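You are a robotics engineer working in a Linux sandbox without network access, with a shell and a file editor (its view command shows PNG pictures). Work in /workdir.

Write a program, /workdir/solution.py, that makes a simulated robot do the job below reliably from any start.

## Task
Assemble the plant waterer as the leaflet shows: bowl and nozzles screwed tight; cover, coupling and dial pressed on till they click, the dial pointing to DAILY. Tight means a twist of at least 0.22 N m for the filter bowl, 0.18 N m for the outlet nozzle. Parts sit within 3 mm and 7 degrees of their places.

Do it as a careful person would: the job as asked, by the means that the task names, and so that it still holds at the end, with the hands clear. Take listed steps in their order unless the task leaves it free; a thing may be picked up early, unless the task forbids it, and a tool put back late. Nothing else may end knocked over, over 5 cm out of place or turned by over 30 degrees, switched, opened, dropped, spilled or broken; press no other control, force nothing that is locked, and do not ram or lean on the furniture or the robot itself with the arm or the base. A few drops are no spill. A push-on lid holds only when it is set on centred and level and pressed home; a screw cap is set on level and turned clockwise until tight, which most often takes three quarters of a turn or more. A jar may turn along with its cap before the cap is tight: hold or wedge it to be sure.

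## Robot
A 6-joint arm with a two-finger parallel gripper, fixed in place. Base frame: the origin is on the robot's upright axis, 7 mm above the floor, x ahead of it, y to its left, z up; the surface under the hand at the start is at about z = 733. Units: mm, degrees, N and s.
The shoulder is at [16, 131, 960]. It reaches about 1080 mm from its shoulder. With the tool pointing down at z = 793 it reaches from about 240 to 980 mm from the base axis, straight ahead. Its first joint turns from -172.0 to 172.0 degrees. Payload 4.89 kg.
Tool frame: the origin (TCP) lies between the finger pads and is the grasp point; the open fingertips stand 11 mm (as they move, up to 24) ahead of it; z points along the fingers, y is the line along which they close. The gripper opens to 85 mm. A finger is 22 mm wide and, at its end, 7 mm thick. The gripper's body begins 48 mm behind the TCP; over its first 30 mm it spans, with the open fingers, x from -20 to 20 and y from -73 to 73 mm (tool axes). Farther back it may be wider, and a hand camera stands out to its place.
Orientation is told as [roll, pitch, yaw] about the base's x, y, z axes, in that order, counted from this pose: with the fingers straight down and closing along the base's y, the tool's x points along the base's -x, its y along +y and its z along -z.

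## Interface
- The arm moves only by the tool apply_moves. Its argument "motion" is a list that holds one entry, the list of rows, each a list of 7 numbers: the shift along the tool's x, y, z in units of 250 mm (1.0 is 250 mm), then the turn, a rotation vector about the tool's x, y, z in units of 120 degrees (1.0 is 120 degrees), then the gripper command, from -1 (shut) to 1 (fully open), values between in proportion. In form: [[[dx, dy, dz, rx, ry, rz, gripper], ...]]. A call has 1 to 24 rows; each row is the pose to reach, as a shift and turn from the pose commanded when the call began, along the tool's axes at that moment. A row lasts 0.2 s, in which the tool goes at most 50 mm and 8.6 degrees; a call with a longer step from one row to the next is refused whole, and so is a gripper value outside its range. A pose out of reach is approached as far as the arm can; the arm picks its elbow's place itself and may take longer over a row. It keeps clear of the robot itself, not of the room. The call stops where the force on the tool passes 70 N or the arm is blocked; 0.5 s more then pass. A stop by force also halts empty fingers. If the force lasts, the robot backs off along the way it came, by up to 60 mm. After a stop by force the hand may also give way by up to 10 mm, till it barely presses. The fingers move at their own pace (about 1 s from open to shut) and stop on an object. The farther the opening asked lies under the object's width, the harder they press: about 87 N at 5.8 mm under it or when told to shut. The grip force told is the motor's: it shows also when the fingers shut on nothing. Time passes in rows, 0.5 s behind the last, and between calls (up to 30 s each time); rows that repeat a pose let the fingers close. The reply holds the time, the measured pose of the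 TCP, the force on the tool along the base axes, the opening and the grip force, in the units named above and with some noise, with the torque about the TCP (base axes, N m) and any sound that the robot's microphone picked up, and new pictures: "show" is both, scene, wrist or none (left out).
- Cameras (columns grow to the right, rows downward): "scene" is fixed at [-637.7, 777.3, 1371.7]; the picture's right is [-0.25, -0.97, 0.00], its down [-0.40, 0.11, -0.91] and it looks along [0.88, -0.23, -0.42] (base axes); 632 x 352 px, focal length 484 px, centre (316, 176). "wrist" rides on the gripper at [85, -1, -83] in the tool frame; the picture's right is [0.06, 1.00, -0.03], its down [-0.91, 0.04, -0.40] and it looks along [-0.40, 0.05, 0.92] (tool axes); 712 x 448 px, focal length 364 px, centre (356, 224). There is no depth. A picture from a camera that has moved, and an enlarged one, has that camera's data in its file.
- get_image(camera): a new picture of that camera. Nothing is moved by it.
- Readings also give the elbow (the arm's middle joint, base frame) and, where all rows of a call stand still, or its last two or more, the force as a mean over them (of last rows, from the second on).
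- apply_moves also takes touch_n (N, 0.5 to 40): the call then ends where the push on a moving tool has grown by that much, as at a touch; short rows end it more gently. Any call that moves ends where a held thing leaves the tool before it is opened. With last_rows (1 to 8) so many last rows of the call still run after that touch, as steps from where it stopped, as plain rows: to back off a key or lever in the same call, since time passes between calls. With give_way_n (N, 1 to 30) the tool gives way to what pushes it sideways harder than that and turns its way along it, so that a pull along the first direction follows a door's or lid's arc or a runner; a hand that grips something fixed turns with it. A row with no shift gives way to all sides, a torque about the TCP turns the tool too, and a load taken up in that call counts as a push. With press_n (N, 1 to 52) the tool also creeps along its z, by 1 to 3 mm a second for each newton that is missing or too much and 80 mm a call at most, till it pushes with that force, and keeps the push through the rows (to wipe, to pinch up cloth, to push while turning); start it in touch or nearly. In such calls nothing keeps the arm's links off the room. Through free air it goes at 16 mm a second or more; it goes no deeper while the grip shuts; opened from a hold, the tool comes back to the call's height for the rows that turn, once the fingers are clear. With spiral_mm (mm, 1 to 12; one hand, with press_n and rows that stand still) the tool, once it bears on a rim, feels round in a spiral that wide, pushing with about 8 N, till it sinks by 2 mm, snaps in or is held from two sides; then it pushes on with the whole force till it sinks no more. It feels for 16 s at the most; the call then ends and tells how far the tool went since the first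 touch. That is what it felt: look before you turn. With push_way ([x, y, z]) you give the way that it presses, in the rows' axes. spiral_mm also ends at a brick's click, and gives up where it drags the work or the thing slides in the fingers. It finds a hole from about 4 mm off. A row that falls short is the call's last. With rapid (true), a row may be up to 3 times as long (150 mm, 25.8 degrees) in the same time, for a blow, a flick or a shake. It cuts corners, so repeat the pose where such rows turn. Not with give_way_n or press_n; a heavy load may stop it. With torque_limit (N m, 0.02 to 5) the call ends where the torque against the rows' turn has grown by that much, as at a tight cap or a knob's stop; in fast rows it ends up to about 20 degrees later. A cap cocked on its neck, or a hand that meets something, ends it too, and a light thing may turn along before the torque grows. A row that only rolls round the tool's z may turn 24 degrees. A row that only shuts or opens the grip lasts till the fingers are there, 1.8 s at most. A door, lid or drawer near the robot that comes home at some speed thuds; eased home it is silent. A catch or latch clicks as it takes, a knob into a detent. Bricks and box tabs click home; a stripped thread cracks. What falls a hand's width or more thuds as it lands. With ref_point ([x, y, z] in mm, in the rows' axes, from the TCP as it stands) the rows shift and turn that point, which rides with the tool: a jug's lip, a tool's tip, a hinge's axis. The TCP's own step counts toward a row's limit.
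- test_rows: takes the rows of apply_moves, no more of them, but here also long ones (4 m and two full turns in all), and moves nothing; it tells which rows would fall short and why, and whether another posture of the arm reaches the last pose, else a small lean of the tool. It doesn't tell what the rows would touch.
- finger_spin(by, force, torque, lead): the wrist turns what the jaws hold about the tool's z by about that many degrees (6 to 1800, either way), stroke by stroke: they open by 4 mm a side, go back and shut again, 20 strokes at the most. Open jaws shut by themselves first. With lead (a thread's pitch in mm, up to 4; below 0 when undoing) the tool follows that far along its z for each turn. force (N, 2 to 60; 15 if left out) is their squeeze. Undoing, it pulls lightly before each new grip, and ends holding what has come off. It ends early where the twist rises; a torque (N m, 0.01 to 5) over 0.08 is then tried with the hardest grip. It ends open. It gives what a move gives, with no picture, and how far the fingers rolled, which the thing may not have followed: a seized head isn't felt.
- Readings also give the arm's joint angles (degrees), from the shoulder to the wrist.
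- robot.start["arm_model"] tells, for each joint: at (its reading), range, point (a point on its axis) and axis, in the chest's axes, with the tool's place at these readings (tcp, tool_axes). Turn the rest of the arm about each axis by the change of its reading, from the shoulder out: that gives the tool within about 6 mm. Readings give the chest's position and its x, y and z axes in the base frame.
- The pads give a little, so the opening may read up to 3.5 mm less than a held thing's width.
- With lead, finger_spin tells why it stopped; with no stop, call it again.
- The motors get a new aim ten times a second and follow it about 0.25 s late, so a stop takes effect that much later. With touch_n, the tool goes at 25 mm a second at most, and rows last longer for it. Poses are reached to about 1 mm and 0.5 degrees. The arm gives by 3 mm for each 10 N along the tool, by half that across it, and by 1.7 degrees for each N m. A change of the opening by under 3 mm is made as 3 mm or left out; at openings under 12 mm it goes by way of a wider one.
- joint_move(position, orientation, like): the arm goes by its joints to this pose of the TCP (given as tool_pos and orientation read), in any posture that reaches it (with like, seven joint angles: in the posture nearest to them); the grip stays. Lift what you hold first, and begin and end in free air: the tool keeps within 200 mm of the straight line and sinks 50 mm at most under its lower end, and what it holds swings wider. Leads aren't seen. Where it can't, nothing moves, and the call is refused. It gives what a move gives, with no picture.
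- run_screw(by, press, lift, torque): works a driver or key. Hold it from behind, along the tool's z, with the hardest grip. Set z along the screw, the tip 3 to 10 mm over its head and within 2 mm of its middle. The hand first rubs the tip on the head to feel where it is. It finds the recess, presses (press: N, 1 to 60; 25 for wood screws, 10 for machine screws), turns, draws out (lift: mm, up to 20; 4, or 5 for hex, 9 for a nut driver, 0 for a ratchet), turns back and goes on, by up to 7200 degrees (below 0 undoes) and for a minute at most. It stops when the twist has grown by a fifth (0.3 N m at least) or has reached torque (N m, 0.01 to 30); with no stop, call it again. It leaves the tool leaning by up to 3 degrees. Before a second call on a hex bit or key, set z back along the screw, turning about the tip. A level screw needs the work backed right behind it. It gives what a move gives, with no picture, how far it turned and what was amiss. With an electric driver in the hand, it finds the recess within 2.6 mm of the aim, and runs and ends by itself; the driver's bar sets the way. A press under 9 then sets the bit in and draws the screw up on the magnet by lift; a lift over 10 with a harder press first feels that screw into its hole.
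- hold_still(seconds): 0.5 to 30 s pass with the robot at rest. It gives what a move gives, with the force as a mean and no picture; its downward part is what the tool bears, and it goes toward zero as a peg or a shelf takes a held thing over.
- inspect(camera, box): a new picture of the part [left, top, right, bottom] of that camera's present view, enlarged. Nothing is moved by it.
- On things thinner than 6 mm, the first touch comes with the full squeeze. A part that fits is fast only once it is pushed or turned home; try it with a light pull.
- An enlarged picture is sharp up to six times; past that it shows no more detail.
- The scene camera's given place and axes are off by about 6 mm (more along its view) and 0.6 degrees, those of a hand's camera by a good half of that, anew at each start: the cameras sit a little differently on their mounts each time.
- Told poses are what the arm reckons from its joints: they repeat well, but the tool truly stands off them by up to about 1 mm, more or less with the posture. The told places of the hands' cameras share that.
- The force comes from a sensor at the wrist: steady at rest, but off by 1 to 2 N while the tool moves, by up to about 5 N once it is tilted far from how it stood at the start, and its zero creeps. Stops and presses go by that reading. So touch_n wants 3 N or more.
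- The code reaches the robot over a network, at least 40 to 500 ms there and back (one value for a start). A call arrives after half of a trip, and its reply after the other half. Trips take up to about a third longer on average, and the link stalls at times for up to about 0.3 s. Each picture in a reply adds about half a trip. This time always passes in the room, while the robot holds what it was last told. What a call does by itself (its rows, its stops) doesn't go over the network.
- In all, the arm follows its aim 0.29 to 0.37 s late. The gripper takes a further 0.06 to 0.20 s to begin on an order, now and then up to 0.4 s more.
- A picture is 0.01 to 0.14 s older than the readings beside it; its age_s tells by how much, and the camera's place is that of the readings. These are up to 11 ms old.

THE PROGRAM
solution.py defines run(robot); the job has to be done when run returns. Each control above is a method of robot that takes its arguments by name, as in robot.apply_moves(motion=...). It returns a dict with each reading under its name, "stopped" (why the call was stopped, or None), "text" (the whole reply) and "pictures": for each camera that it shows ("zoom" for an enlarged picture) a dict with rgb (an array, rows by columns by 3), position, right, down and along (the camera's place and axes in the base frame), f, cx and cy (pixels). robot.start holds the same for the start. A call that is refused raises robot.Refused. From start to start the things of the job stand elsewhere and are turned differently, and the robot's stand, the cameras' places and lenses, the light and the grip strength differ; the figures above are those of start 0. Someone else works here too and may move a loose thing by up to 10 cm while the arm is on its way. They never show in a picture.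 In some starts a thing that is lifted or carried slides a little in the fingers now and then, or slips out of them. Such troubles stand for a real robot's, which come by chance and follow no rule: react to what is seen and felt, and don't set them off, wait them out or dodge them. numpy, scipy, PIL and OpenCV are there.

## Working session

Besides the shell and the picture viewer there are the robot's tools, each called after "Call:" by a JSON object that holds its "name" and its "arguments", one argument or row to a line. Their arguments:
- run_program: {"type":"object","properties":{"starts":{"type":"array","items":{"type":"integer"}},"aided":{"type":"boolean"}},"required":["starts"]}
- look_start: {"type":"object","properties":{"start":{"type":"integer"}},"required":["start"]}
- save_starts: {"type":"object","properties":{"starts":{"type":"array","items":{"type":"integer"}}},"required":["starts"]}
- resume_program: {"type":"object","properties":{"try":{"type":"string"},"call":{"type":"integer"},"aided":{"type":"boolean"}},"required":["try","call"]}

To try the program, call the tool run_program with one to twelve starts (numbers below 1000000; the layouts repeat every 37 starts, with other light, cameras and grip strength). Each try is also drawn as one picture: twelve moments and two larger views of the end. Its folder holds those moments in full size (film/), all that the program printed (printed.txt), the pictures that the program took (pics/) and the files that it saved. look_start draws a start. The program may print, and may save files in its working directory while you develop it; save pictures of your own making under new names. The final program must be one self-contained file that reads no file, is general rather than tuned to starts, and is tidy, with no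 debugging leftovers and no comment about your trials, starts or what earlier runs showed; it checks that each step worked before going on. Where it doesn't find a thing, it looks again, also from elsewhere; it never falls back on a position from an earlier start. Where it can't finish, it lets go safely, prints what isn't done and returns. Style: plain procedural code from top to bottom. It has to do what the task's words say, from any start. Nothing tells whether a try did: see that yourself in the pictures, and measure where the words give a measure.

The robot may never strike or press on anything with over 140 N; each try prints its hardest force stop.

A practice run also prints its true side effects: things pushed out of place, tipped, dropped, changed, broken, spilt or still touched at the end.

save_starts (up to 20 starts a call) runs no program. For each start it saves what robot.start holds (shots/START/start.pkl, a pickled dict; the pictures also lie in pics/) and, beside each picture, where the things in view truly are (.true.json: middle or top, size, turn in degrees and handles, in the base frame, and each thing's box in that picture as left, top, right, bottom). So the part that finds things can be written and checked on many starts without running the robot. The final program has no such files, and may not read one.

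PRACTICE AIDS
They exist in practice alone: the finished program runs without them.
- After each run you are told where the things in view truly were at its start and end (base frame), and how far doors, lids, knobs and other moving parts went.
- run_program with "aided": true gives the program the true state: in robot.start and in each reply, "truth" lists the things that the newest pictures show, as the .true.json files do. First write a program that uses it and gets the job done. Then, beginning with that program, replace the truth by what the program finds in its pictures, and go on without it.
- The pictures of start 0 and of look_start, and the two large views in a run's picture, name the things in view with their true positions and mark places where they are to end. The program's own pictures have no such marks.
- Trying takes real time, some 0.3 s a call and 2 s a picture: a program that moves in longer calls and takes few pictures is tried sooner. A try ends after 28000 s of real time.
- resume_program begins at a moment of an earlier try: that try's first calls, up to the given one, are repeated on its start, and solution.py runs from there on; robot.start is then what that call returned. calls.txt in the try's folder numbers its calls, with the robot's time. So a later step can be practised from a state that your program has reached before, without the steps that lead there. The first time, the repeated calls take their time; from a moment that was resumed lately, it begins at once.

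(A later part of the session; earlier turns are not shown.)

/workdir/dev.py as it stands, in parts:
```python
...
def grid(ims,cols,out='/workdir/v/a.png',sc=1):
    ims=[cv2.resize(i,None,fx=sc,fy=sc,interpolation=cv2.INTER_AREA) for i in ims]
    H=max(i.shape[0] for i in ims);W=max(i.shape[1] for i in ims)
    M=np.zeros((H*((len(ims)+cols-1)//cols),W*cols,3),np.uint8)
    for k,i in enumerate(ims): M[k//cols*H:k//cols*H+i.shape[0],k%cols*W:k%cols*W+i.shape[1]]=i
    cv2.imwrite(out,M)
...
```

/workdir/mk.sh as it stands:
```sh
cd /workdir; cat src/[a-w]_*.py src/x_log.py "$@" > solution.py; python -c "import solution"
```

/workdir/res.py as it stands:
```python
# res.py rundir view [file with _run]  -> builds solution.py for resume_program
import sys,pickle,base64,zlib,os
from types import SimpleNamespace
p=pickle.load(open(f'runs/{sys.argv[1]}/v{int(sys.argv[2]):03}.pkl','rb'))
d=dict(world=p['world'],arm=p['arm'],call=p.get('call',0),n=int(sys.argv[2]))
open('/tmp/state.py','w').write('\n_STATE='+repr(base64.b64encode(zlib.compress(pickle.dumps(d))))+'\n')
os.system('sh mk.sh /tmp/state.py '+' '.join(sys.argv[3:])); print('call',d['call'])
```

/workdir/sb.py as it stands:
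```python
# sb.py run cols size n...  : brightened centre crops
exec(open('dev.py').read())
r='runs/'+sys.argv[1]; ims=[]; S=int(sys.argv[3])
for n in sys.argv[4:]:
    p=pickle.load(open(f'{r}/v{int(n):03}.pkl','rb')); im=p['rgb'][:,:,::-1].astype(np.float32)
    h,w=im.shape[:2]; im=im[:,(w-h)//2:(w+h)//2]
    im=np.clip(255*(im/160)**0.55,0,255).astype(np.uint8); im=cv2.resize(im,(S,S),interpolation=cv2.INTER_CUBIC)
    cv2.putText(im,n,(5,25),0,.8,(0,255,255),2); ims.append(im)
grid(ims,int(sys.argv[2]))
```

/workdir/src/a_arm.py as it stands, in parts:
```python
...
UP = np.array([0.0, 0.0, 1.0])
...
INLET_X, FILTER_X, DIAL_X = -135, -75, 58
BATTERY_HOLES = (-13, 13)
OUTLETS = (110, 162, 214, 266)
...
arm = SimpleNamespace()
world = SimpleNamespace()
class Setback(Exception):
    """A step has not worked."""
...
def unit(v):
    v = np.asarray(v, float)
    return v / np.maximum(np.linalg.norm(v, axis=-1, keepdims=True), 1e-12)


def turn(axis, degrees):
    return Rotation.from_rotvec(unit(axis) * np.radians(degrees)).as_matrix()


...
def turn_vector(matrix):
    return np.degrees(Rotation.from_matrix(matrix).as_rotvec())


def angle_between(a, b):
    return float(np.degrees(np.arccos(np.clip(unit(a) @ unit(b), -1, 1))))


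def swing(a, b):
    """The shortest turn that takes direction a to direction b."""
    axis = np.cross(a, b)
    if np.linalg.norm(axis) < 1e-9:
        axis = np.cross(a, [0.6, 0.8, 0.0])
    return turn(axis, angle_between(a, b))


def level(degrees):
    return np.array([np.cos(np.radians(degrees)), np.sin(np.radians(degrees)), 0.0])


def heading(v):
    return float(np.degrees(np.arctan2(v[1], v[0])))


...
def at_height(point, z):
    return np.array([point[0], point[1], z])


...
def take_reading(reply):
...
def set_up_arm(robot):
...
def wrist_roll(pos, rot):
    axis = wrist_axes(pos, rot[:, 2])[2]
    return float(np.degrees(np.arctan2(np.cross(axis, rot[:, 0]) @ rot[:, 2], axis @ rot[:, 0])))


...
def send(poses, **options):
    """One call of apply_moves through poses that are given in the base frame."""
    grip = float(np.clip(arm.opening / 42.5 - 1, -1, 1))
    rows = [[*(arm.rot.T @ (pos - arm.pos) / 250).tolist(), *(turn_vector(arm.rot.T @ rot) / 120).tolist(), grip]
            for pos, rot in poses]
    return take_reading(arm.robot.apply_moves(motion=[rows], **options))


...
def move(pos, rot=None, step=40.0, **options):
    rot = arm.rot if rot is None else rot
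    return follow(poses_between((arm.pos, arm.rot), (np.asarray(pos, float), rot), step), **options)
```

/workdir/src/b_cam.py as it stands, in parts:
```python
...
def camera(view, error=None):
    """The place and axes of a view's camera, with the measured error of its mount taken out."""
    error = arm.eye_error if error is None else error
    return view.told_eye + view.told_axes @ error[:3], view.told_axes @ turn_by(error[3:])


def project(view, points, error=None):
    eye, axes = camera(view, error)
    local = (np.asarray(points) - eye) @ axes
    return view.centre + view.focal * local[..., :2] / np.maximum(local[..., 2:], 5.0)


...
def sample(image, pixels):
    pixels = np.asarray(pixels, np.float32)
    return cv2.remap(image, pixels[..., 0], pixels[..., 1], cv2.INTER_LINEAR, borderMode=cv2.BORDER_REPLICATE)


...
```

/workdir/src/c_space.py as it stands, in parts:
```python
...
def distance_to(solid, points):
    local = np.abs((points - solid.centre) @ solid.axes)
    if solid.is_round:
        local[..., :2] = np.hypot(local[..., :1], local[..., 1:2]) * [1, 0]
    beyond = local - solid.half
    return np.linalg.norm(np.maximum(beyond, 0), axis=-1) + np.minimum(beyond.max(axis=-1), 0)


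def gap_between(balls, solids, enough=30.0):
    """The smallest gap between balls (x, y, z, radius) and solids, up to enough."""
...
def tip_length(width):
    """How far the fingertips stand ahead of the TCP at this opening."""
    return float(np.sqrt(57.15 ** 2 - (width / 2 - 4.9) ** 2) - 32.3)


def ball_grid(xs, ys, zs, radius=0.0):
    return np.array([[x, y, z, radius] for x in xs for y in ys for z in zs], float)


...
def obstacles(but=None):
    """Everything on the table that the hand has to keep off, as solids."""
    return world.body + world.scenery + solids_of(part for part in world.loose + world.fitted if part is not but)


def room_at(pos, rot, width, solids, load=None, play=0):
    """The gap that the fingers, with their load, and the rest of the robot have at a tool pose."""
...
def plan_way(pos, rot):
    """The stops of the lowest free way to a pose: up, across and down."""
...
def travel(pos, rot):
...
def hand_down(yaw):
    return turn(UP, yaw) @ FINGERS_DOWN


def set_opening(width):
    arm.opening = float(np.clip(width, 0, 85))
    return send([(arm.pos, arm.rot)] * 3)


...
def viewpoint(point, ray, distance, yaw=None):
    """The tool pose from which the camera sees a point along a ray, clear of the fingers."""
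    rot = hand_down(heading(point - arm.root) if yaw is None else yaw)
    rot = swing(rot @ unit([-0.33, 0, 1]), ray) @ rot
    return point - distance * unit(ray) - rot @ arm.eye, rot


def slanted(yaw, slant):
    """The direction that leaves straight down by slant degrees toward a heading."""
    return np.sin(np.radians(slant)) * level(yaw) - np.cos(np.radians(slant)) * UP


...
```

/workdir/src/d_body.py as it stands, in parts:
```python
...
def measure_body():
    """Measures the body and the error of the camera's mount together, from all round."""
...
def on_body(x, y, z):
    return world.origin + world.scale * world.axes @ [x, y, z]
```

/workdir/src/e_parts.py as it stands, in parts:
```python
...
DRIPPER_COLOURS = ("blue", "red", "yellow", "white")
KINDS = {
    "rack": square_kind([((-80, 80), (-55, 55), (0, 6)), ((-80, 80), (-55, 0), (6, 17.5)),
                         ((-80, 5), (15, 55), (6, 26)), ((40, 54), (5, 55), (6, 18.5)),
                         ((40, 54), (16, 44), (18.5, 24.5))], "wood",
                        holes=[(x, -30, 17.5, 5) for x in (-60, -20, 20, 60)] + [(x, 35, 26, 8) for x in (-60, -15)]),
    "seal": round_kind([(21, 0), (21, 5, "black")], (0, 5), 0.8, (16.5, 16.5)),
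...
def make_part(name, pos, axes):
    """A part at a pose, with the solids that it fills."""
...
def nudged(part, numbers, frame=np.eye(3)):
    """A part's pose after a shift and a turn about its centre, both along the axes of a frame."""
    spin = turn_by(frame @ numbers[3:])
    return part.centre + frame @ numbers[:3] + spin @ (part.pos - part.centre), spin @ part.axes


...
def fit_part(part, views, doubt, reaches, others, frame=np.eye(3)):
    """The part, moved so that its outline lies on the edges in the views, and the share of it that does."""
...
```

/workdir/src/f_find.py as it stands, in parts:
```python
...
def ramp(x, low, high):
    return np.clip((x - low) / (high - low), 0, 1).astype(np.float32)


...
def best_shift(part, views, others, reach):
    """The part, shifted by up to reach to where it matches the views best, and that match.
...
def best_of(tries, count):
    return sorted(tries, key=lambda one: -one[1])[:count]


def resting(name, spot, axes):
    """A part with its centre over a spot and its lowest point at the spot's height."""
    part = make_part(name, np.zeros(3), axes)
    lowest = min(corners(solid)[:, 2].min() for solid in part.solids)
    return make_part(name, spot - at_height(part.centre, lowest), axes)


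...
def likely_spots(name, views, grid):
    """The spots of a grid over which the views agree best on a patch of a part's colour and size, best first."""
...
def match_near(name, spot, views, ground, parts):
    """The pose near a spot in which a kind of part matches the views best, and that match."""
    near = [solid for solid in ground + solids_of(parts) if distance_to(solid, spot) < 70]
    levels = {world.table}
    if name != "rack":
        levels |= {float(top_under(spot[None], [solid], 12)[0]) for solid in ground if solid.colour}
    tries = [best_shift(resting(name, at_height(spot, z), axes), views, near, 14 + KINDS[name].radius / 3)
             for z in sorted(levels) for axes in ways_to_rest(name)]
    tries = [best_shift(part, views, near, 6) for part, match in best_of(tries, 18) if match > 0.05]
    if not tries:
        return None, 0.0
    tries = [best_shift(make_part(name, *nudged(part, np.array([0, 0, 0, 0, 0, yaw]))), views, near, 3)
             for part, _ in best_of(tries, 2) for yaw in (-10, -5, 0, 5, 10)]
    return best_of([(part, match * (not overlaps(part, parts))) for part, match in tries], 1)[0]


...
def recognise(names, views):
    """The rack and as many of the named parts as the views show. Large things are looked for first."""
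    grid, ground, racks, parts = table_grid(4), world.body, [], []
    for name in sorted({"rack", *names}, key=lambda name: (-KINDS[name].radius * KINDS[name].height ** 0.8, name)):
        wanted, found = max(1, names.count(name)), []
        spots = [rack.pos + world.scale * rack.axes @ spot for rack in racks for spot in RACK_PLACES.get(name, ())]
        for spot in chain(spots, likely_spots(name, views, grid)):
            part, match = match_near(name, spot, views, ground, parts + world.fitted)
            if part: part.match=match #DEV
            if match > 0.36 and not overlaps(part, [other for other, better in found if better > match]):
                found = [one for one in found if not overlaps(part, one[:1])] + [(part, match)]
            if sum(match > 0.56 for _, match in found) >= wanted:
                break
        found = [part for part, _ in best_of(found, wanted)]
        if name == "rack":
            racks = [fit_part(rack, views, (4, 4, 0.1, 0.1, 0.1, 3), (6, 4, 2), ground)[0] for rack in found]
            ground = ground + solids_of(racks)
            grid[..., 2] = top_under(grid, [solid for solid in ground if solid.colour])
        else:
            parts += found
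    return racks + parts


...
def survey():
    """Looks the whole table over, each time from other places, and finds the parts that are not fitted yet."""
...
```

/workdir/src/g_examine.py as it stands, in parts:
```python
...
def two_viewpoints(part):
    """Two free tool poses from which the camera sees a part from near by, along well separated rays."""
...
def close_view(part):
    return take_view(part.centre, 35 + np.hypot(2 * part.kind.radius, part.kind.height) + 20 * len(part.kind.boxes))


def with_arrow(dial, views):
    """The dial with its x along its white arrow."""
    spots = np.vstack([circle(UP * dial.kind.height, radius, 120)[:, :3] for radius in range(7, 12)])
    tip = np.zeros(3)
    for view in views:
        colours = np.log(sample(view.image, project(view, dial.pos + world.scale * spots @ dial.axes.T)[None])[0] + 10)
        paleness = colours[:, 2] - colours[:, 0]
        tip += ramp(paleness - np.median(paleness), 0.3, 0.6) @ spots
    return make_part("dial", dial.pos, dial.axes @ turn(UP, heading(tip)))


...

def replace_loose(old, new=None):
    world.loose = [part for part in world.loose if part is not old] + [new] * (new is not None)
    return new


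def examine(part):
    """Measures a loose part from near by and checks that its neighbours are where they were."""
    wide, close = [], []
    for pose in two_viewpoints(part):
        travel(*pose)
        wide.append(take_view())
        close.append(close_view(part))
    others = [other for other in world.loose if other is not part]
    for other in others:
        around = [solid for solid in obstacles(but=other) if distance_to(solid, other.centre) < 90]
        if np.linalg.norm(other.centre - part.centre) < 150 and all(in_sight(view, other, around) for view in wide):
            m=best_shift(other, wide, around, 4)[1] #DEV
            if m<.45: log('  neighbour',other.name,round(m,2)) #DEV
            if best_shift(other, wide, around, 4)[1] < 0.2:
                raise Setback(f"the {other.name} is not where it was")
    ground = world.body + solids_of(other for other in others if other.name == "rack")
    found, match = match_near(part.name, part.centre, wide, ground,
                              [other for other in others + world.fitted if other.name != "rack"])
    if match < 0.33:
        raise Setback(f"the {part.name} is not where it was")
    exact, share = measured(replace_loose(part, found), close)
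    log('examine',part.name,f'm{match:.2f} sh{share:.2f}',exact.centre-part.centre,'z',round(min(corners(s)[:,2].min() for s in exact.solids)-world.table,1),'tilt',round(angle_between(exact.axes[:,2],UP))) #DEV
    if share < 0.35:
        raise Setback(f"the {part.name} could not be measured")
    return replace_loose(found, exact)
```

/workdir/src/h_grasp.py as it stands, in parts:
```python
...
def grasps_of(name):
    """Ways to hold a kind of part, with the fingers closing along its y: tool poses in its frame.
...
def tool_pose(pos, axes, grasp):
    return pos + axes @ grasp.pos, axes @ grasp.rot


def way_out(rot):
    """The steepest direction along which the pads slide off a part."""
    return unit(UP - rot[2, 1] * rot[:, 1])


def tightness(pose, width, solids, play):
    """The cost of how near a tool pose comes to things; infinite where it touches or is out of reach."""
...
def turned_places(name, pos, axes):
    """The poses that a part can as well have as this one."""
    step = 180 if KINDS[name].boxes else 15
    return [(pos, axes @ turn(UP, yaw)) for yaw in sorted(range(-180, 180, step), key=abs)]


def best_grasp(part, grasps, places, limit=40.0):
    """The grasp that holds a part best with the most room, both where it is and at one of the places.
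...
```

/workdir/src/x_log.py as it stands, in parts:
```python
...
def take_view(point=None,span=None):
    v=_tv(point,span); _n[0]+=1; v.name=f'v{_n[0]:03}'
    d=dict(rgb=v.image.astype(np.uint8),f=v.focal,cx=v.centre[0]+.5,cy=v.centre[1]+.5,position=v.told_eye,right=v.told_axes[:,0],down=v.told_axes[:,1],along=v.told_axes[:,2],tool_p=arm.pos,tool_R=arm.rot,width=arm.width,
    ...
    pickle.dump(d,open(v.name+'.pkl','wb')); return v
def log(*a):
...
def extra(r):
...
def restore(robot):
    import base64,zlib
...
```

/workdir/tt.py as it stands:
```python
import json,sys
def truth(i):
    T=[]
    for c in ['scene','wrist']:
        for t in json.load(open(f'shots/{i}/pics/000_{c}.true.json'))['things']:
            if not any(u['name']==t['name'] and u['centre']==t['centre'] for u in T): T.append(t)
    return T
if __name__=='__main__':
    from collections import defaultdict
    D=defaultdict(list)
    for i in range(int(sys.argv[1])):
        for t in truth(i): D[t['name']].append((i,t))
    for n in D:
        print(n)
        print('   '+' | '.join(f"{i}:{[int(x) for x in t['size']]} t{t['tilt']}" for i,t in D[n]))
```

View /workdir/v/a.png

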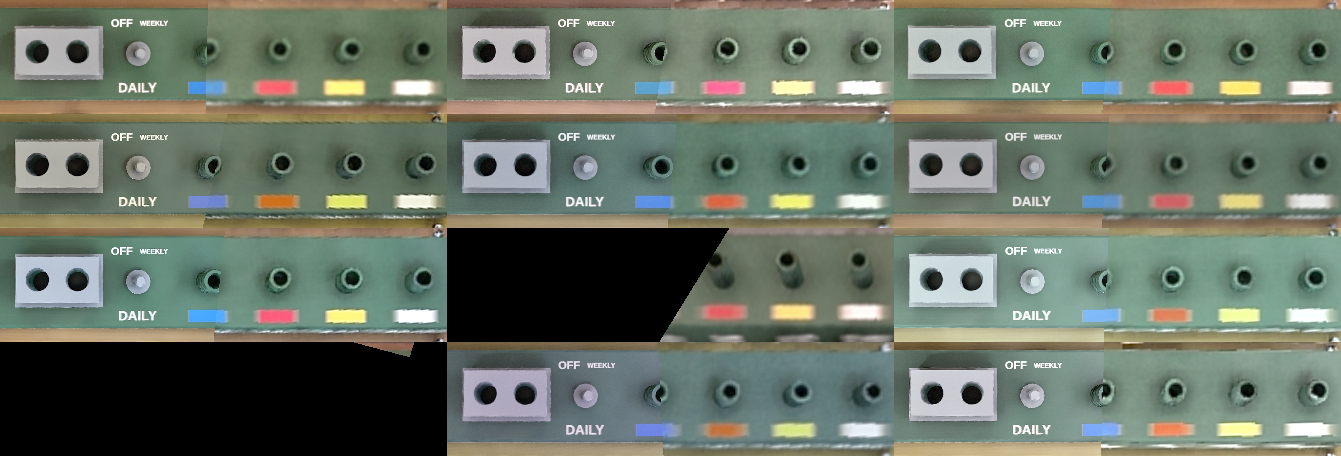

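```bash
cd /workdir && python - <<'E'
s=open('src/g_examine.py').read()
a=s.index('def with_arrow'); b=s.index('def replace_loose')
s=s[:a]+'''def with_arrow(part, views):
    """The part; if it is the dial, with its x along its white arrow."""
    if part.name != "dial":
        return part
    steps = np.linspace(-12, 12, 97)
    spots = ball_grid(steps, steps, (0,))[:, :3]
    spots = spots[np.linalg.norm(spots, axis=1) < 12]
    arrow = np.zeros(3)
    for view in views:
        pixels = project(view, 2 * part.centre - part.pos + world.scale * spots @ part.axes.T)
        red, _, blue = np.log(sample(view.image, pixels[None])[0] + 10).T
        orange, white = np.percentile(blue - red, (60, 95))
        weights = ramp((blue - red - orange) / (white - orange + 1e-6), 0.45, 0.65) + 1e-9
        long_way = np.linalg.eigh(np.cov(spots.T, aweights=weights))[1][:, -1]
        arrow += long_way * np.sign(weights @ spots @ long_way)
    return make_part("dial", part.pos, part.axes @ turn(UP, heading(arrow)))


def levelled(part):
    """The part, turned about its centre till it stands or lies level."""
    upward = max((*part.axes.T, *-part.axes.T), key=lambda axis: axis[2])
    if not part.kind.boxes and abs(part.axes[2, 2]) < 0.71:
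        upward = unit(UP - part.axes[2, 2] * part.axes[:, 2])
    return make_part(part.name, *nudged(part, np.array([0, 0, 0, *turn_vector(swing(upward, UP))])))


def measured(part, views):
    """A part's exact pose and the share of its outline that is seen. It is level unless the views tell otherwise."""
    others = obstacles(but=part)
    tilted = fit_part(part, views, (3, 3, 2, 8, 8, 8), (3, 2, 1.2, 0.7), others)
    flat = best_of([fit_part(levelled(guess), views, (3, 3, 2, 0.01, 0.01, 8), (2, 1.2, 0.8, 0.5), others)
                    for guess in (tilted[0], part)], 1)[0]
    tilt = np.linalg.norm(turn_vector(levelled(tilted[0]).axes @ tilted[0].axes.T))
    part, share = tilted if tilt > 2.5 and tilted[1] > flat[1] + 0.05 else flat
    return with_arrow(part, views), share


'''+s[b:]
s=s.replace('''    found, match = match_near(part.name, part.centre, wide, ground,
                              [other for other in others + world.fitted if other.name != "rack"])
''','''    found, match = match_near(part.name, part.centre, wide, ground,
                              [other for other in others + world.fitted if other.name != "rack"])
''')
open('src/g_examine.py','w').write(s)

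s=open('src/f_find.py').read()
s=s.replace('''    tries = [best_shift(part, views, near, 6) for part, match in best_of(tries, 18) if match > 0.05]
''','''    guesses = [part for part, match in best_of(tries, 18) if match > 0.05]
    guesses += [part for part in world.loose if part.name == name and np.linalg.norm((part.centre - spot)[:2]) < 1]
    tries = [best_shift(part, views, near, 6) for part in guesses]
''')
s=s.replace('''        for spot in chain(spots, likely_spots(name, views, grid)):''','''        spots += [part.centre for part in world.loose if part.name == name]
        for spot in chain(spots, likely_spots(name, views, grid)):''')
open('src/f_find.py','w').write(s)
E
cat > src/i_handle.py <<'E'


# ---------------------------------------------------------------- taking and setting down

def settle(pos, rot, point, way=UP):
    """Brings a point that rides with the tool to where it is at a tool pose, but for its place along a direction.

    The joints stick on small corrections, so each one is made by stepping away and back.
    """
    aside = 2.5 * (way + level(heading(pos - arm.root) + 90))
    for near_enough, gain in ((0.35, 1.0), (0.45, 0.7), (0.55, 0.6), (0.7, 0.6)):
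        off = pos + rot @ point - arm.pos - arm.rot @ point
        off -= way * (way @ off)
        if np.linalg.norm(off) < near_enough:
            break
        send([(arm.pos + gain * off + share * aside, arm.rot) for share in (1, 1, 0.5, 0, 0)])
    off = pos + rot @ point - arm.pos - arm.rot @ point; world.settled=f's{np.linalg.norm(off-way*(way@off)):.1f}' #DEV


def feel_by(shift, force=4.0, step=1.2):
    """Moves slowly and tells whether something was touched on the way."""
    return bool(move(arm.pos + shift, step=step, touch_n=force)["stopped"])


def press_down(force, **options):
    """Pushes straight down with a force and tells whether something snapped in."""
    reply = send([(arm.pos, arm.rot)] * 8, press_n=force, push_way=(-arm.rot[2]).tolist(), **options)
    return "snap" in reply["text"].partition("heard:")[2].partition("\n")[0]


def holding():
    return arm.load is not None and arm.grip > 8


def held_part():
    return make_part(arm.load.name, arm.pos + arm.rot @ arm.load.pos, arm.rot @ arm.load.axes)


def take_as_load(part):
    arm.load = make_part(part.name, arm.rot.T @ (part.pos - arm.pos), arm.rot.T @ part.axes)


def pose_for(place):
    """The tool pose at which the held part is at a place."""
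    rot = place[1] @ arm.load.axes.T
    return place[0] - rot @ arm.load.pos, rot


def pick(part, grasp):
    pos, rot = tool_pose(part.pos, part.axes, grasp)
    out = way_out(rot)
    set_opening(grasp.width + 2 * grasp.play)
    travel(pos + 45 * out, rot)
    seen, share = fit_part(part, [close_view(part)], (3, 3, 0.01, 0.01, 0.01, 3), (3, 2, 1, 0.6), obstacles(but=part))
    log('pick',grasp.info,'pre',seen.centre-part.centre,f'sh{share:.2f}') #DEV
    if share < 0.3 or np.linalg.norm(seen.centre - part.centre) > 2.5:
        raise Setback(f"the {part.name} is not where it was")
    settle(pos, rot, UP * tip_length(grasp.width), out)
    if feel_by(out * (out @ (pos - arm.pos)), step=2.5):
        log('  touched',arm.pos-pos) #DEV
        if (arm.pos - pos) @ out > 2:
            move(pos + 45 * out, step=10)
            raise Setback(f"the fingers met something on their way to the {part.name}")
        move(arm.pos + out)
    err=arm.rot.T@(arm.pos-pos) #DEV
    arm.load = make_part(part.name, arm.rot.T @ (part.pos - arm.pos) * (1, 0, 1), grasp.rot.T)
    arm.release = grasp.width + 2 * max(grasp.play, 4)
    set_opening(grasp.width - 6)
    log('  grip',f'w{arm.width-grasp.width:.1f} f{arm.grip:.0f}','err',err,'F',arm.force,world.settled) #DEV
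    if not holding() or abs(arm.width - grasp.width) > 3:
        let_go()
        raise Setback(f"the fingers have missed the {part.name}")
    taken_at = arm.pos
    if move(arm.pos + 45 * out, step=8)["stopped"] or not holding():
        log('  lift',arm.pos-taken_at,arm.force,arm.width-grasp.width,arm.grip); take_view(held_part().centre,120) #DEV
        if holding():
            feel_by(taken_at - arm.pos)
        let_go()
        raise Setback(f"the {part.name} did not come along")
    replace_loose(part)


def check_load():
    """Looks how the held part sits in the fingers, and allows for it if it has slid."""
    if not holding():
        raise Setback(f"the {arm.load.name} has slipped out of the fingers")
    part, others = held_part(), obstacles()
    views = [close_view(part)]

    def fit_from(x, z, tilt):
        guess = make_part(part.name, *nudged(part, np.array([x, 0, z, 0, tilt, 0]), arm.rot))
        return fit_part(guess, views, (3, 0.5, 3, 0.5, 8, 1), (3, 2, 1, 0.6, 0.4), others, arm.rot)

    if part.name != "seal":
        seen, share = fit_from(0, 0, 0)
        first=share #DEV
        if share < 0.65:
            other, better = best_of([fit_from(*at) for at in product((-5, 0, 5), range(-8, 21, 4), (-12, 0, 12))], 1)[0]
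            if better > share + 0.12:
                seen, share = other, better
        shift, ray = seen.centre - part.centre, unit(part.centre - camera(views[0])[0])
        slid = np.linalg.norm(shift - 0.65 * ray * (ray @ shift)) > 1.1
        tipped = angle_between(seen.axes[:, 2], part.axes[:, 2]) > 3
        log('  load',arm.rot.T@shift,arm.rot.T@turn_vector(seen.axes@part.axes.T),f'sh{first:.2f}/{share:.2f} f{arm.grip:.0f}','SLID'*int(slid),'TIPPED'*int(tipped)) #DEV
        if share > 0.55 and (slid or tipped):
            part = seen
    take_as_load(with_arrow(part, views))


def let_go():
    set_opening(max(arm.release, arm.width + 3.5))
    arm.load = None
    move(arm.pos + 45 * way_out(arm.rot), step=8)


def set_down(place):
    """Sets the held part on the table and gives it back as a loose one."""
    pos, rot = pose_for(place)
    travel(pos + 30 * UP, rot)
    check_load()
    pos, rot = pose_for(place)
    if not move(pos + 5 * UP, rot, step=3, touch_n=4)["stopped"]:
        feel_by(-10 * UP, 3.5, 0.8)
    log('  down',arm.pos-pos) #DEV
    part = held_part()
    let_go()
    return replace_loose(None, part)


def free_spot(part):
    """The nearest spot before the body that has plenty of room around it."""
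    solids = obstacles(but=part)
    spots = np.array([world.origin + world.axes @ (x, y, 5) for x in range(-250, 420, 30) for y in range(-250, -130, 25)])
    room = np.min([distance_to(solid, spots) for solid in solids], axis=0)
    cramped = np.maximum(600 - np.linalg.norm((spots - arm.root)[:, :2], axis=1), 0)
    cost = 0.1 * np.linalg.norm(spots - part.centre, axis=1) - np.minimum(room, 110) + 0.3 * cramped
    return at_height(spots[cost.argmin()], world.table)


def empty_hand():
    """Puts down what the fingers still hold: on a free spot or, failing that, on what is under it."""
    if holding():
        part = levelled(held_part())
        spot = free_spot(part)
        places = [resting(part.name, spot, turn(UP, yaw) @ part.axes) for yaw in range(0, 360, 30)]
        try:
            set_down(min(((place.pos, place.axes) for place in places),
                         key=lambda place: tightness(pose_for(place), arm.width, obstacles(), 4)))
        except Setback:
            if holding():
                feel_by(at_height(arm.pos, world.table) - arm.pos, step=3)
                let_go()
    arm.load = None
E
cat > src/j_fit.py <<'E'


# ---------------------------------------------------------------- fetching a part

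def from_above(name, upright, lean, free):
    """The grasps that lean no more than this and leave so much of a standing part's lower end free."""
    height = KINDS[name].height * world.scale
    if upright:
        return [grasp for grasp in grasps_of(name) if grasp.lean <= lean and grasp.lowest > free]
    return [grasp for grasp in grasps_of(name) if 180 - grasp.lean <= lean and height - grasp.highest > free]


def final_grasp(part, step):
    grasps = from_above(part.name, step.axes[2, 2] > 0, 60 * (step.joint == "set"), part.kind.free * world.scale)
    pos = step.pos + UP * (step.depth + 3) * (step.joint == "lay")
    places = [(pos, step.axes)] if part.name == "dial" else turned_places(part.name, pos, step.axes)
    return best_grasp(part, grasps, places)


def standing_grasp(part):
    return best_grasp(part, from_above(part.name, True, 60, 0.8), turned_places(part.name, free_spot(part), world.axes))


def laying_grasp(part, top_first):
    """A grasp to lay a part on a free spot, with its top or its foot toward the robot."""
    spot = free_spot(part)
    lying = resting(part.name, spot, turn(UP, heading(spot - arm.root) + 180 * top_first) @ turn((0, 1, 0), 90))
    return best_grasp(part, grasps_of(part.name), turned_places(part.name, lying.pos, lying.axes))


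def bring_to_free_spot(part, upright):
    """Stands a part on a free spot or, if it can't be stood in one go, lays it there. None if it can't be taken."""
    plan = (upright and standing_grasp(part)) or laying_grasp(part, upright)
    if plan is None:
        return None
    pick(part, plan[0])
    return set_down(plan[1])


def make_room_round(part):
    """Moves the nearest neighbour that can be taken out of the way."""
    for other in sorted(world.loose, key=lambda other: np.linalg.norm(other.centre - part.centre)):
        if other is not part and other.name != "rack" and np.linalg.norm(other.centre - part.centre) < 130:
            if bring_to_free_spot(examine(other), True):
                return
    raise Setback(f"the fingers can't get at the {part.name}")


def fetch(step):
    """Takes a part for a step, held so that it can be fitted, and gives the axes that it will have there."""
    parts = [part for part in world.loose if part.name == step.name]
    if not parts:
        raise Setback(f"the {step.name} is not to be seen")
    part = max(parts, key=lambda part: 200 * part.axes[:, 2] @ step.axes[:, 2]
               + gap_between(np.array([[*part.centre, 0]]), obstacles(but=part), 90))
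    for _ in range(5):
        part = examine(part)
        plan = final_grasp(part, step)
        if plan:
            pick(part, plan[0])
            return plan[1][1]
        moved = bring_to_free_spot(part, step.axes[2, 2] > 0)
        if moved is None:
            make_room_round(part)
        part = moved or part
    raise Setback(f"the {step.name} could not be turned the right way up")
E
cat > src/k_steps.py <<'E'


# ---------------------------------------------------------------- fitting the parts

def leaflet_steps():
    """The parts in the leaflet's order.

    x, z: the foot's place on the body. depth: how far over that place the part can first meet something.
    entry: how far over it the part has passed the last rim. twist: what makes it tight.
    """
    def step(name, x, z, depth, entry, joint="set", twist=0.0, axes=np.eye(3)):
        return SimpleNamespace(name=name, pos=on_body(x, 0, z), axes=world.axes @ axes, depth=depth * world.scale,
                               entry=entry * world.scale, joint=joint, twist=twist)

    return [step("seal", FILTER_X, 38, 24, 10, "lay"),
            step("screen", FILTER_X, 50, 12, 8),
            step("bowl", FILTER_X, 43, 57, 6, "screw", 0.22),
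            step("battery", BATTERY_HOLES[0], 37, 33, 29),
            step("battery", BATTERY_HOLES[1], 87.5, 33, 29, axes=turn((0, 1, 0), 180)),
            step("cover", 0, 55, 33, 12, "click"),
            *(step(colour + " dripper", x, 40, 12, 9) for colour, x in zip(DRIPPER_COLOURS, OUTLETS)),
            *(step("nozzle", x, 42, 19, 8.5, "screw", 0.18) for x in OUTLETS),
            step("dial", DIAL_X, 40, 10, 7, "click", axes=turn(UP, -90)),
            step("coupling", INLET_X, 43, 22, 17, "click")]


def height_over(step):
    return held_part().pos[2] - step.pos[2]


def bring_over(step, axes):
    """Brings the held part to just over the first thing that it can meet at its place."""
    pos, rot = pose_for((step.pos, axes))
    travel(pos + (step.depth + 28) * UP, rot)
    check_load()
    pos, rot = pose_for((step.pos, axes))
    lean = angle_between(rot[:, 2], -UP)
    if step.joint != "lay" and (min(room_at(pos + UP, rot, arm.width, obstacles())) < 0
                                or lean > {"set": 70, "click": 8, "screw": 3}[step.joint]):
        raise Setback(f"the {step.name} has slid too far in the fingers")
    if move(pos + (step.depth + 6) * UP, rot, step=4, touch_n=4)["stopped"]:
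        move(arm.pos + 25 * UP, step=8)
        raise Setback(f"the {step.name} was stopped over its place")
    settle(pos, rot, max(arm.load.pos, 2 * arm.load.centre - arm.load.pos, key=lambda end: end[2]))


def insert(step, axes):
    """Lowers the held part till it is past the rims of its place, feeling round if it lands on one."""
    for _ in range(3):
        bring_over(step, axes)
        feel_by(-(height_over(step) + 3) * UP)
        log('  put',world.settled,held_part().pos-step.pos,arm.force); take_view(step.pos+15*UP,80) #DEV
        for _ in range(2):
            if holding() and height_over(step) > step.entry:
                if press_down(9, spiral_mm=4):
                    return True
                log('  spiral',held_part().pos-step.pos,arm.force) #DEV
        if not holding():
            raise Setback(f"the {step.name} has slipped out of the fingers")
        if height_over(step) < step.entry + 1.5:
            return False
        move(arm.pos + (step.depth + 28 - height_over(step)) * UP, step=5)
    raise Setback(f"the {step.name} does not go onto its place")


def press_till_click():
    clicked = any(press_down(force) for force in (15, 30, 42, 52, 52))
    log('  click',clicked,arm.force) #DEV
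    press_down(2)
    return clicked


def fingertips_over(point, width, yaw):
    """Brings the empty fingers, opened to a width, over a point, and gives the tool's position with them at it."""
    rot = min((hand_down(heading(world.axes[:, 0]) + yaw + flip) for flip in (0, 180)),
              key=lambda rot: abs(wrist_roll(point, rot)))
    set_opening(width + 8)
    travel(point + (tip_length(width) + 24) * UP, rot)
    set_opening(width)
    pos = point + tip_length(arm.width) * UP
    settle(pos, rot, tip_length(arm.width) * UP)
    return pos


def seat_seal(step):
    """Centres the seal round the filter's neck and pushes it down the thread by its wall."""
    top, width = step.pos + KINDS["seal"].height * world.scale * UP, 2 * KINDS["seal"].radius * world.scale
    for yaw in (45, 135, 45, 135):
        pos = fingertips_over(top, 35.5 * world.scale, yaw)
        feel_by(at_height(arm.pos, pos[2] - 2) - arm.pos)
        log('  seal',arm.pos-pos,arm.width/world.scale,arm.force,world.settled); take_view(top,70) #DEV
        for force in (8, 15):
            press_down(force)
            log('   press',arm.pos-pos,arm.force) #DEV
        take_view(top,70) #DEV
        move(at_height(arm.pos, pos[2] + 24), step=5)
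    return True


def screw_tight(step):
    """Turns the part between the fingers clockwise until it takes half as much again as the twist asked for."""
    for _ in range(3):
        reply = take_reading(arm.robot.finger_spin(by=900, force=20, torque=1.5 * step.twist, lead=2))
        log('  spin',held_part().pos-step.pos,repr(reply['stopped']),extra(reply)) #DEV
        if "rose to the torque" in reply["text"]:
            return True
    return False


def put_on(step, axes):
    """Fits the held part, lets go of it and tells whether it was felt or heard to go home."""
    if step.joint == "lay":
        bring_over(step, axes)
        feel_by(-5 * UP)
        let_go()
        return seat_seal(step)
    clicked = insert(step, axes)
    if step.joint == "set":
        for force in (10, 25, 2):
            if height_over(step) > 2.5 or arm.force[2] > 5:
                press_down(force)
                log('  push',force,height_over(step)) #DEV
        home = True
    elif step.joint == "click":
        home = clicked or press_till_click()
    else:
        home = screw_tight(step)
    log('  home',home,held_part().pos-step.pos) #DEV
    let_go()
    return home


def look_at_place(step, axes):
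    """The part as it is seen at or over its place, or None if it is not there."""
    part, views = replace_loose(None, make_part(step.name, step.pos, axes)), []
    for pose in two_viewpoints(part):
        travel(*pose)
        views.append(close_view(part))
    replace_loose(part)
    seen, share = measured(part, views)
    first=share #DEV
    if share < 0.75:
        other, better = best_of([measured(make_part(step.name, step.pos + z * UP, axes), views)
                                 for z in np.arange(3, step.entry + 6, 3)], 1)[0]
        if better > share + 0.08:
            seen, share = other, better
    log('  seat',(seen.pos-step.pos)@world.axes/world.scale,round(angle_between(seen.axes[:,2],axes[:,2]),1),round(angle_between(seen.axes[:,0],axes[:,0]),1),f'sh{first:.2f}/{share:.2f}') #DEV
    return seen if share > 0.45 else None


def do_step(step):
    axes = fetch(step)
    home = put_on(step, axes)
    part = look_at_place(step, axes)
    if part is None:
        raise Setback(f"the {step.name} is not at its place")
    turned = angle_between(part.axes[:, 0], step.axes[:, 0]) * (step.name == "dial")
    if (not home or np.linalg.norm(part.pos - step.pos) > 2.3
            or max(turned, angle_between(part.axes[:, 2], step.axes[:, 2])) > 5.5):
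        replace_loose(None, part)
        raise Setback(f"the {step.name} does not sit right")
    world.fitted.append(part)


def assemble():
    """Does the steps in their order. After a setback it frees the hand, looks the table over and tries again."""
    setbacks, surveyed = 0, False
    surveyed = getattr(world,'resumed',False) #DEV
    while world.steps and setbacks < 6:
        try:
            if not surveyed:
                survey()
                log('survey',len(world.loose),'of',len(world.steps)+1) #DEV
            do_step(world.steps[0])
            world.steps.pop(0)
            setbacks, surveyed = 0, True
        except Setback as setback:
            print("Setback:", setback)
            log('SETBACK',setback) #DEV
            if getattr(world,'stop',False): return #DEV
            setbacks, surveyed = setbacks + 1, False
            empty_hand()


def run(robot):
    set_up_arm(robot)
    world.loose, world.fitted, world.scenery, world.surveys = [], [], [], 0
    measure_body()
    world.steps = leaflet_steps()
    assemble()
E
cat > src/x5.py <<'E'
def _run(robot):
    restore(robot); n=len(world.steps); world.steps=leaflet_steps()[-n:]; world.resumed=True
    world.loose=[make_part(p.name,p.pos,p.axes) for p in world.loose]
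    assemble()
E
cat > src/x6.py <<'E'
def _run(robot):
    restore(robot); world.steps=leaflet_steps()[:3]; world.resumed=world.stop=True
    world.loose=[make_part(p.name,p.pos,p.axes) for p in world.loose]
    st=world.steps.pop(0); seat_seal(st); world.fitted.append(look_at_place(st,st.axes))
    assemble()
E
sed -i "s/call=p.get('call',0)/call=p.get('call',0)+int(os.environ.get('OFF',0))/" res.py; OFF=75 python res.py 013_start0 43 src/x6.py
```

```text
call 110
```

Call:
{"name": "resume_program", "arguments": {
  "try": "013_start0",
  "call": 110
}}

```text
start 0: the program ran to its end; ended at 541 s after 154 calls; force stops 0; side effects: drip bowl is still touched; picture: runs/014_start0/film.png
truly, at the start (base frame, mm): filter seal middle [412.0, 618.0, 754.0], turned -49.0 degrees; filter screen middle [948.0, 225.0, 758.0], turned 31.0 degrees; timer battery middle [293.0, 435.0, 758.0], turned 11.0 degrees; timer battery middle [347.0, 700.0, 764.0], turned -49.0 degrees; blue dripper middle [508.0, 395.0, 743.0], turned -148.0 degrees; red dripper middle [548.0, 693.0, 743.0], turned 65.0 degrees; yellow dripper middle [633.0, 476.0, 743.0], turned -7.0 degrees; white dripper middle [517.0, 778.0, 743.0], turned -15.0 degrees; filter bowl middle [886.0, 282.0, 754.0], turned -28.0 degrees; battery cover middle [788.0, 350.0, 751.0], turned -53.0 degrees; timer dial middle [842.0, 54.0, 742.0], turned 101.0 degrees; hose coupling middle [188.0, 722.0, 748.0], turned 5.0 degrees; outlet nozzle middle [649.0, 542.0, 746.0], turned -61.0 degrees; outlet nozzle middle [917.0, 119.0, 746.0], turned 136.0 degrees; outlet nozzle middle [696.0, 419.0, 746.0], turned -58.0 degrees; outlet nozzle middle [520.0, 269.0, 746.0], turned 114.0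 degrees
truly, at the end (base frame, mm): filter seal middle [489.0, 497.0, 778.0], turned -145.0 degrees; filter screen middle [489.0, 497.0, 807.0], turned 155.0 degrees; timer battery middle [293.0, 435.0, 758.0], turned 11.0 degrees; timer battery middle [347.0, 700.0, 764.0], turned -49.0 degrees; blue dripper middle [508.0, 395.0, 743.0], turned -148.0 degrees; red dripper middle [548.0, 693.0, 743.0], turned 65.0 degrees; yellow dripper middle [633.0, 476.0, 743.0], turned -7.0 degrees; white dripper middle [517.0, 778.0, 743.0], turned -15.0 degrees; filter bowl middle [489.0, 497.0, 891.0], turned -113.0 degrees; battery cover middle [788.0, 350.0, 751.0], turned -53.0 degrees; timer dial middle [842.0, 54.0, 742.0], turned 101.0 degrees; hose coupling middle [188.0, 722.0, 748.0], turned 5.0 degrees; outlet nozzle middle [649.0, 542.0, 746.0], turned -61.0 degrees; outlet nozzle middle [917.0, 119.0, 746.0], turned 136.0 degrees; outlet nozzle middle [696.0, 419.0, 746.0], turned -58.0 degrees; outlet nozzle middle [520.0, 269.0, 746.0], turned 114.0 degrees
Setback: the bowl does not go onto its place
```

```bash
cd /workdir && cat runs/014_start0/log.txt | grep -v "examine\|pick \|grip "; python sb.py 014_start0 4 330 44 45 46 47 50 51 52 53
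```

```text
43c118   seal [-0.2 0.1 11.0] 35.20058423727434 [-1.0 -0.6 0.3] s0.4
44c120    press [-0.1 0.2 10.5] [-2.0 -1.5 6.8]
44c121    press [-0.2 -0.2 10.2] [-3.2 -2.2 13.8]
45c128   seal [0.0  0.5 11.0] 35.20058423727434 [-0.7 -0.6 0.2] s0.2
46c130    press [0.0  0.5 10.5] [-1.8 -1.5 6.9]
46c131    press [-0.1 0.8 10.0] [-2.8 -2.4 13.6]
47c138   seal [0.1 -0.1 9.2] 35.20058423727434 [-0.8 0.1 0.0] s0.3
48c140    press [0.1 0.0 8.7] [-1.8 -0.4 7.1]
48c141    press [0.1 -0.1 8.2] [-3.2 -1.6 13.9]
49c148   seal [0.1 -0.2 12.2] 35.20058423727434 [-0.5 0.4 0.7] s0.3
50c150    press [0.1 -0.3 11.7] [-1.4 -0.9 7.3]
50c151    press [-0.2 -0.1 8.6] [-4.9 -1.7 15.3]
53c159   seat [0.1 0.2 6.0] 0.0 0.0 sh0.80/0.80
59c181   load [-1.2 -0.3 1.0] [-0.1 -0.1 -0.0] sh0.84/0.84 f52  
59c184   put s0.2 [-0.1 -0.1 0.0] [-0.6 -0.1 0.1]
60c185   home True [-0.1 -0.1 0.0]
62c193   seat [-0.4 -0.0 0.1] 0.0 0.1 sh0.90/0.90
68c213   load [-0.9 -0.0 1.4] [-0.0 -1.1 0.1] sh0.94/0.94 f65  
68c215   down [-0.2 0.5 0.1]
74c238   load [-0.1 -0.2 0.0] [0.0 -0.2 0.0] sh0.73/0.73 f64  
74c242   put s0.1 [-0.3 0.1 11.3] [-0.5 -0.1 0.1]
75c244   spiral [0.4 -0.1 7.4] [-0.6 -1.1 -0.8]
75c245   spiral [0.3 -0.2 7.4] [0.7 0.3 -1.0]
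76c247   load [-0.2 0.2 -0.0] [-0.0 0.0 -0.0] sh0.73/0.73 f64  
76c251   put s0.1 [0.1 -0.0 7.4] [-0.6 -0.5 -0.1]
77c253   spiral [0.2 0.0 7.4] [-1.0 -1.7 0.1]
77c254   spiral [0.1 0.0 7.4] [0.2 -0.4 -0.5]
78c256   load [0.1 -0.3 0.0] [0.1 -0.2 0.0] sh0.72/0.72 f64  
78c260   put s0.2 [0.0 0.3 7.6] [-1.1 -0.3 0.2]
79c262   spiral [0.0 0.3 7.6] [0.1 -0.8 -0.3]
79c263   spiral [-0.1 0.3 7.6] [0.5 0.6 -0.5]
79c264 SETBACK the bowl does not go onto its place
79c264 END wall 235 cpu 7
```

View /workdir/v/a.png

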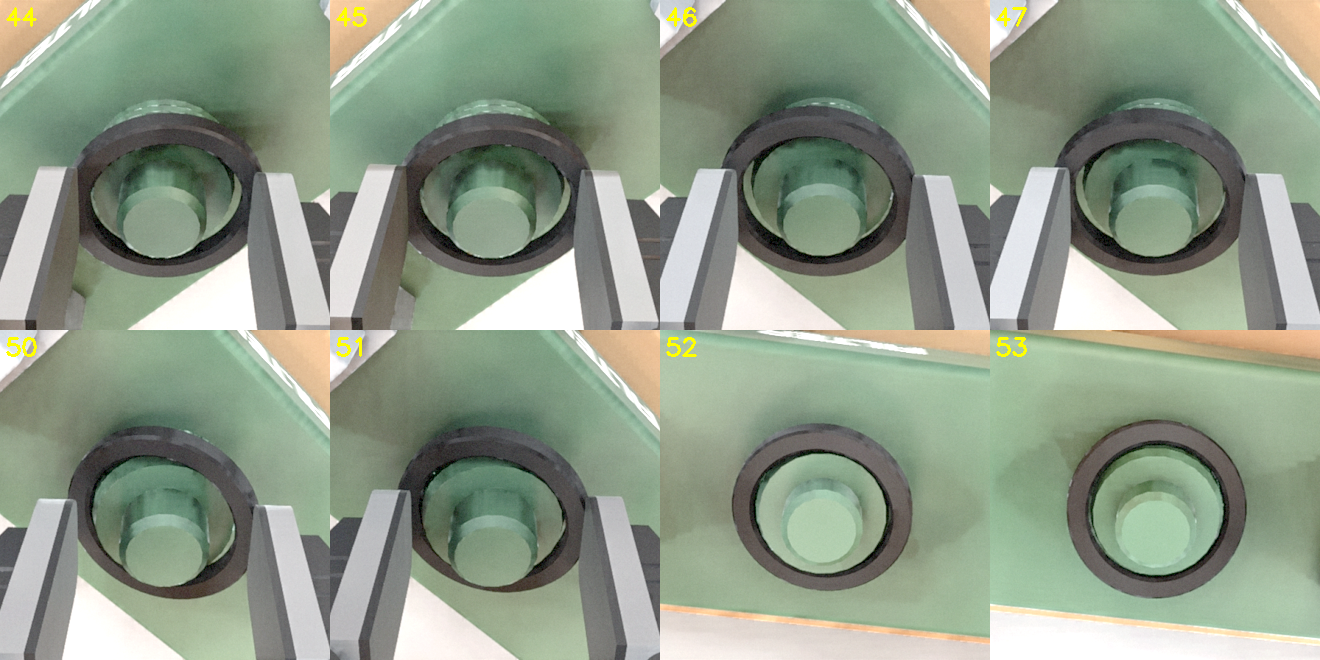

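```bash
cd /workdir && ls v pics | head -60; cat > src/x6.py <<'E'
def side(point,yaw,slant,span,dist=170):
    for d in (dist,dist+40,dist+80):
      for roll in (0,90,-90,180):
        pose=viewpoint(point,slanted(yaw,slant),d,yaw+roll)
        if min(room_at(*pose,arm.width,obstacles()))>8 and pose[0][2]>world.table+45 and plan_way(*pose):
            travel(*pose); take_view(point,span); log('side',yaw,slant,d,roll); return
    log('no side',yaw,slant)
def _run(robot):
    restore(robot); world.steps=leaflet_steps()[:3]; world.resumed=world.stop=True
    world.loose=[make_part(p.name,p.pos,p.axes) for p in world.loose]
    h=heading(world.axes[:,1])
    for yaw,sl in ((0,75),(-45,70),(45,70)): side(on_body(FILTER_X,0,48),h+yaw,sl,40)
    take_view()
    side(on_body(0,150,80),h,65,250); take_view()
E
OFF=75 python res.py 013_start0 43 src/x6.py
```

```text
pics:

v:
a.png
b.png
m_scene.png
m_wrist.png
call 110
```

Call:
{"name": "resume_program", "arguments": {
  "try": "013_start0",
  "call": 110
}}

```text
start 0: the program ran to its end; ended at 221 s after 14 calls; force stops 0; side effects: none; picture: runs/015_start0/film.png
truly, at the start (base frame, mm): filter seal middle [412.0, 618.0, 754.0], turned -49.0 degrees; filter screen middle [948.0, 225.0, 758.0], turned 31.0 degrees; timer battery middle [293.0, 435.0, 758.0], turned 11.0 degrees; timer battery middle [347.0, 700.0, 764.0], turned -49.0 degrees; blue dripper middle [508.0, 395.0, 743.0], turned -148.0 degrees; red dripper middle [548.0, 693.0, 743.0], turned 65.0 degrees; yellow dripper middle [633.0, 476.0, 743.0], turned -7.0 degrees; white dripper middle [517.0, 778.0, 743.0], turned -15.0 degrees; filter bowl middle [886.0, 282.0, 754.0], turned -28.0 degrees; battery cover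 middle [788.0, 350.0, 751.0], turned -53.0 degrees; timer dial middle [842.0, 54.0, 742.0], turned 101.0 degrees; hose coupling middle [188.0, 722.0, 748.0], turned 5.0 degrees; outlet nozzle middle [649.0, 542.0, 746.0], turned -61.0 degrees; outlet nozzle middle [917.0, 119.0, 746.0], turned 136.0 degrees; outlet nozzle middle [696.0, 419.0, 746.0], turned -58.0 degrees; outlet nozzle middle [520.0, 269.0, 746.0], turned 114.0 degrees
truly, at the end (base frame, mm): filter seal middle [490.0, 498.0, 783.0], turned -145.0 degrees; filter screen middle [948.0, 225.0, 758.0], turned 31.0 degrees; timer battery middle [293.0, 435.0, 758.0], turned 11.0 degrees; timer battery middle [347.0, 700.0, 764.0], turned -49.0 degrees; blue dripper middle [508.0, 395.0, 743.0], turned -148.0 degrees; red dripper middle [548.0, 693.0, 743.0], turned 65.0 degrees; white dripper middle [517.0, 778.0, 743.0], turned -15.0 degrees; filter bowl middle [886.0, 282.0, 754.0], turned -28.0 degrees; battery cover middle [788.0, 350.0, 751.0], turned -53.0 degrees; timer dial middle [842.0, 54.0, 742.0], turned 101.0 degrees; hose coupling middle [188.0, 722.0, 748.0], turned 5.0 degrees; outlet nozzle middle [649.0, 542.0, 746.0], turned -61.0 degrees; outlet nozzle middle [696.0, 419.0, 746.0], turned -58.0 degrees; outlet nozzle middle [520.0, 269.0, 746.0], turned 114.0 degrees; leaflet middle [825.0, 675.0, 863.0], turned -46.0 degrees; parts block middle [360.0, 633.0, 746.0], turned -49.0 degrees
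```

```bash
cd /workdir && cat runs/015_start0/log.txt; python - <<'E'
exec(open('dev.py').read())
ims=[]
for n in (44,45,46,48):
    try: p=pickle.load(open(f'runs/015_start0/v{n:03}.pkl','rb'))
    except: continue
    ims.append(np.clip(255*(p['rgb'][:,:,::-1]/(180 if n<48 else 255))**.6,0,255).astype(np.uint8))
grid(ims,2)
E
```

```text
44c114 side 44.82121461958683 75 170 0
45c117 side -0.17878538041316716 70 170 0
46c119 side 89.82121461958684 70 170 0
48c123 side 44.82121461958683 65 170 0
49c124 END wall 14 cpu 1
```

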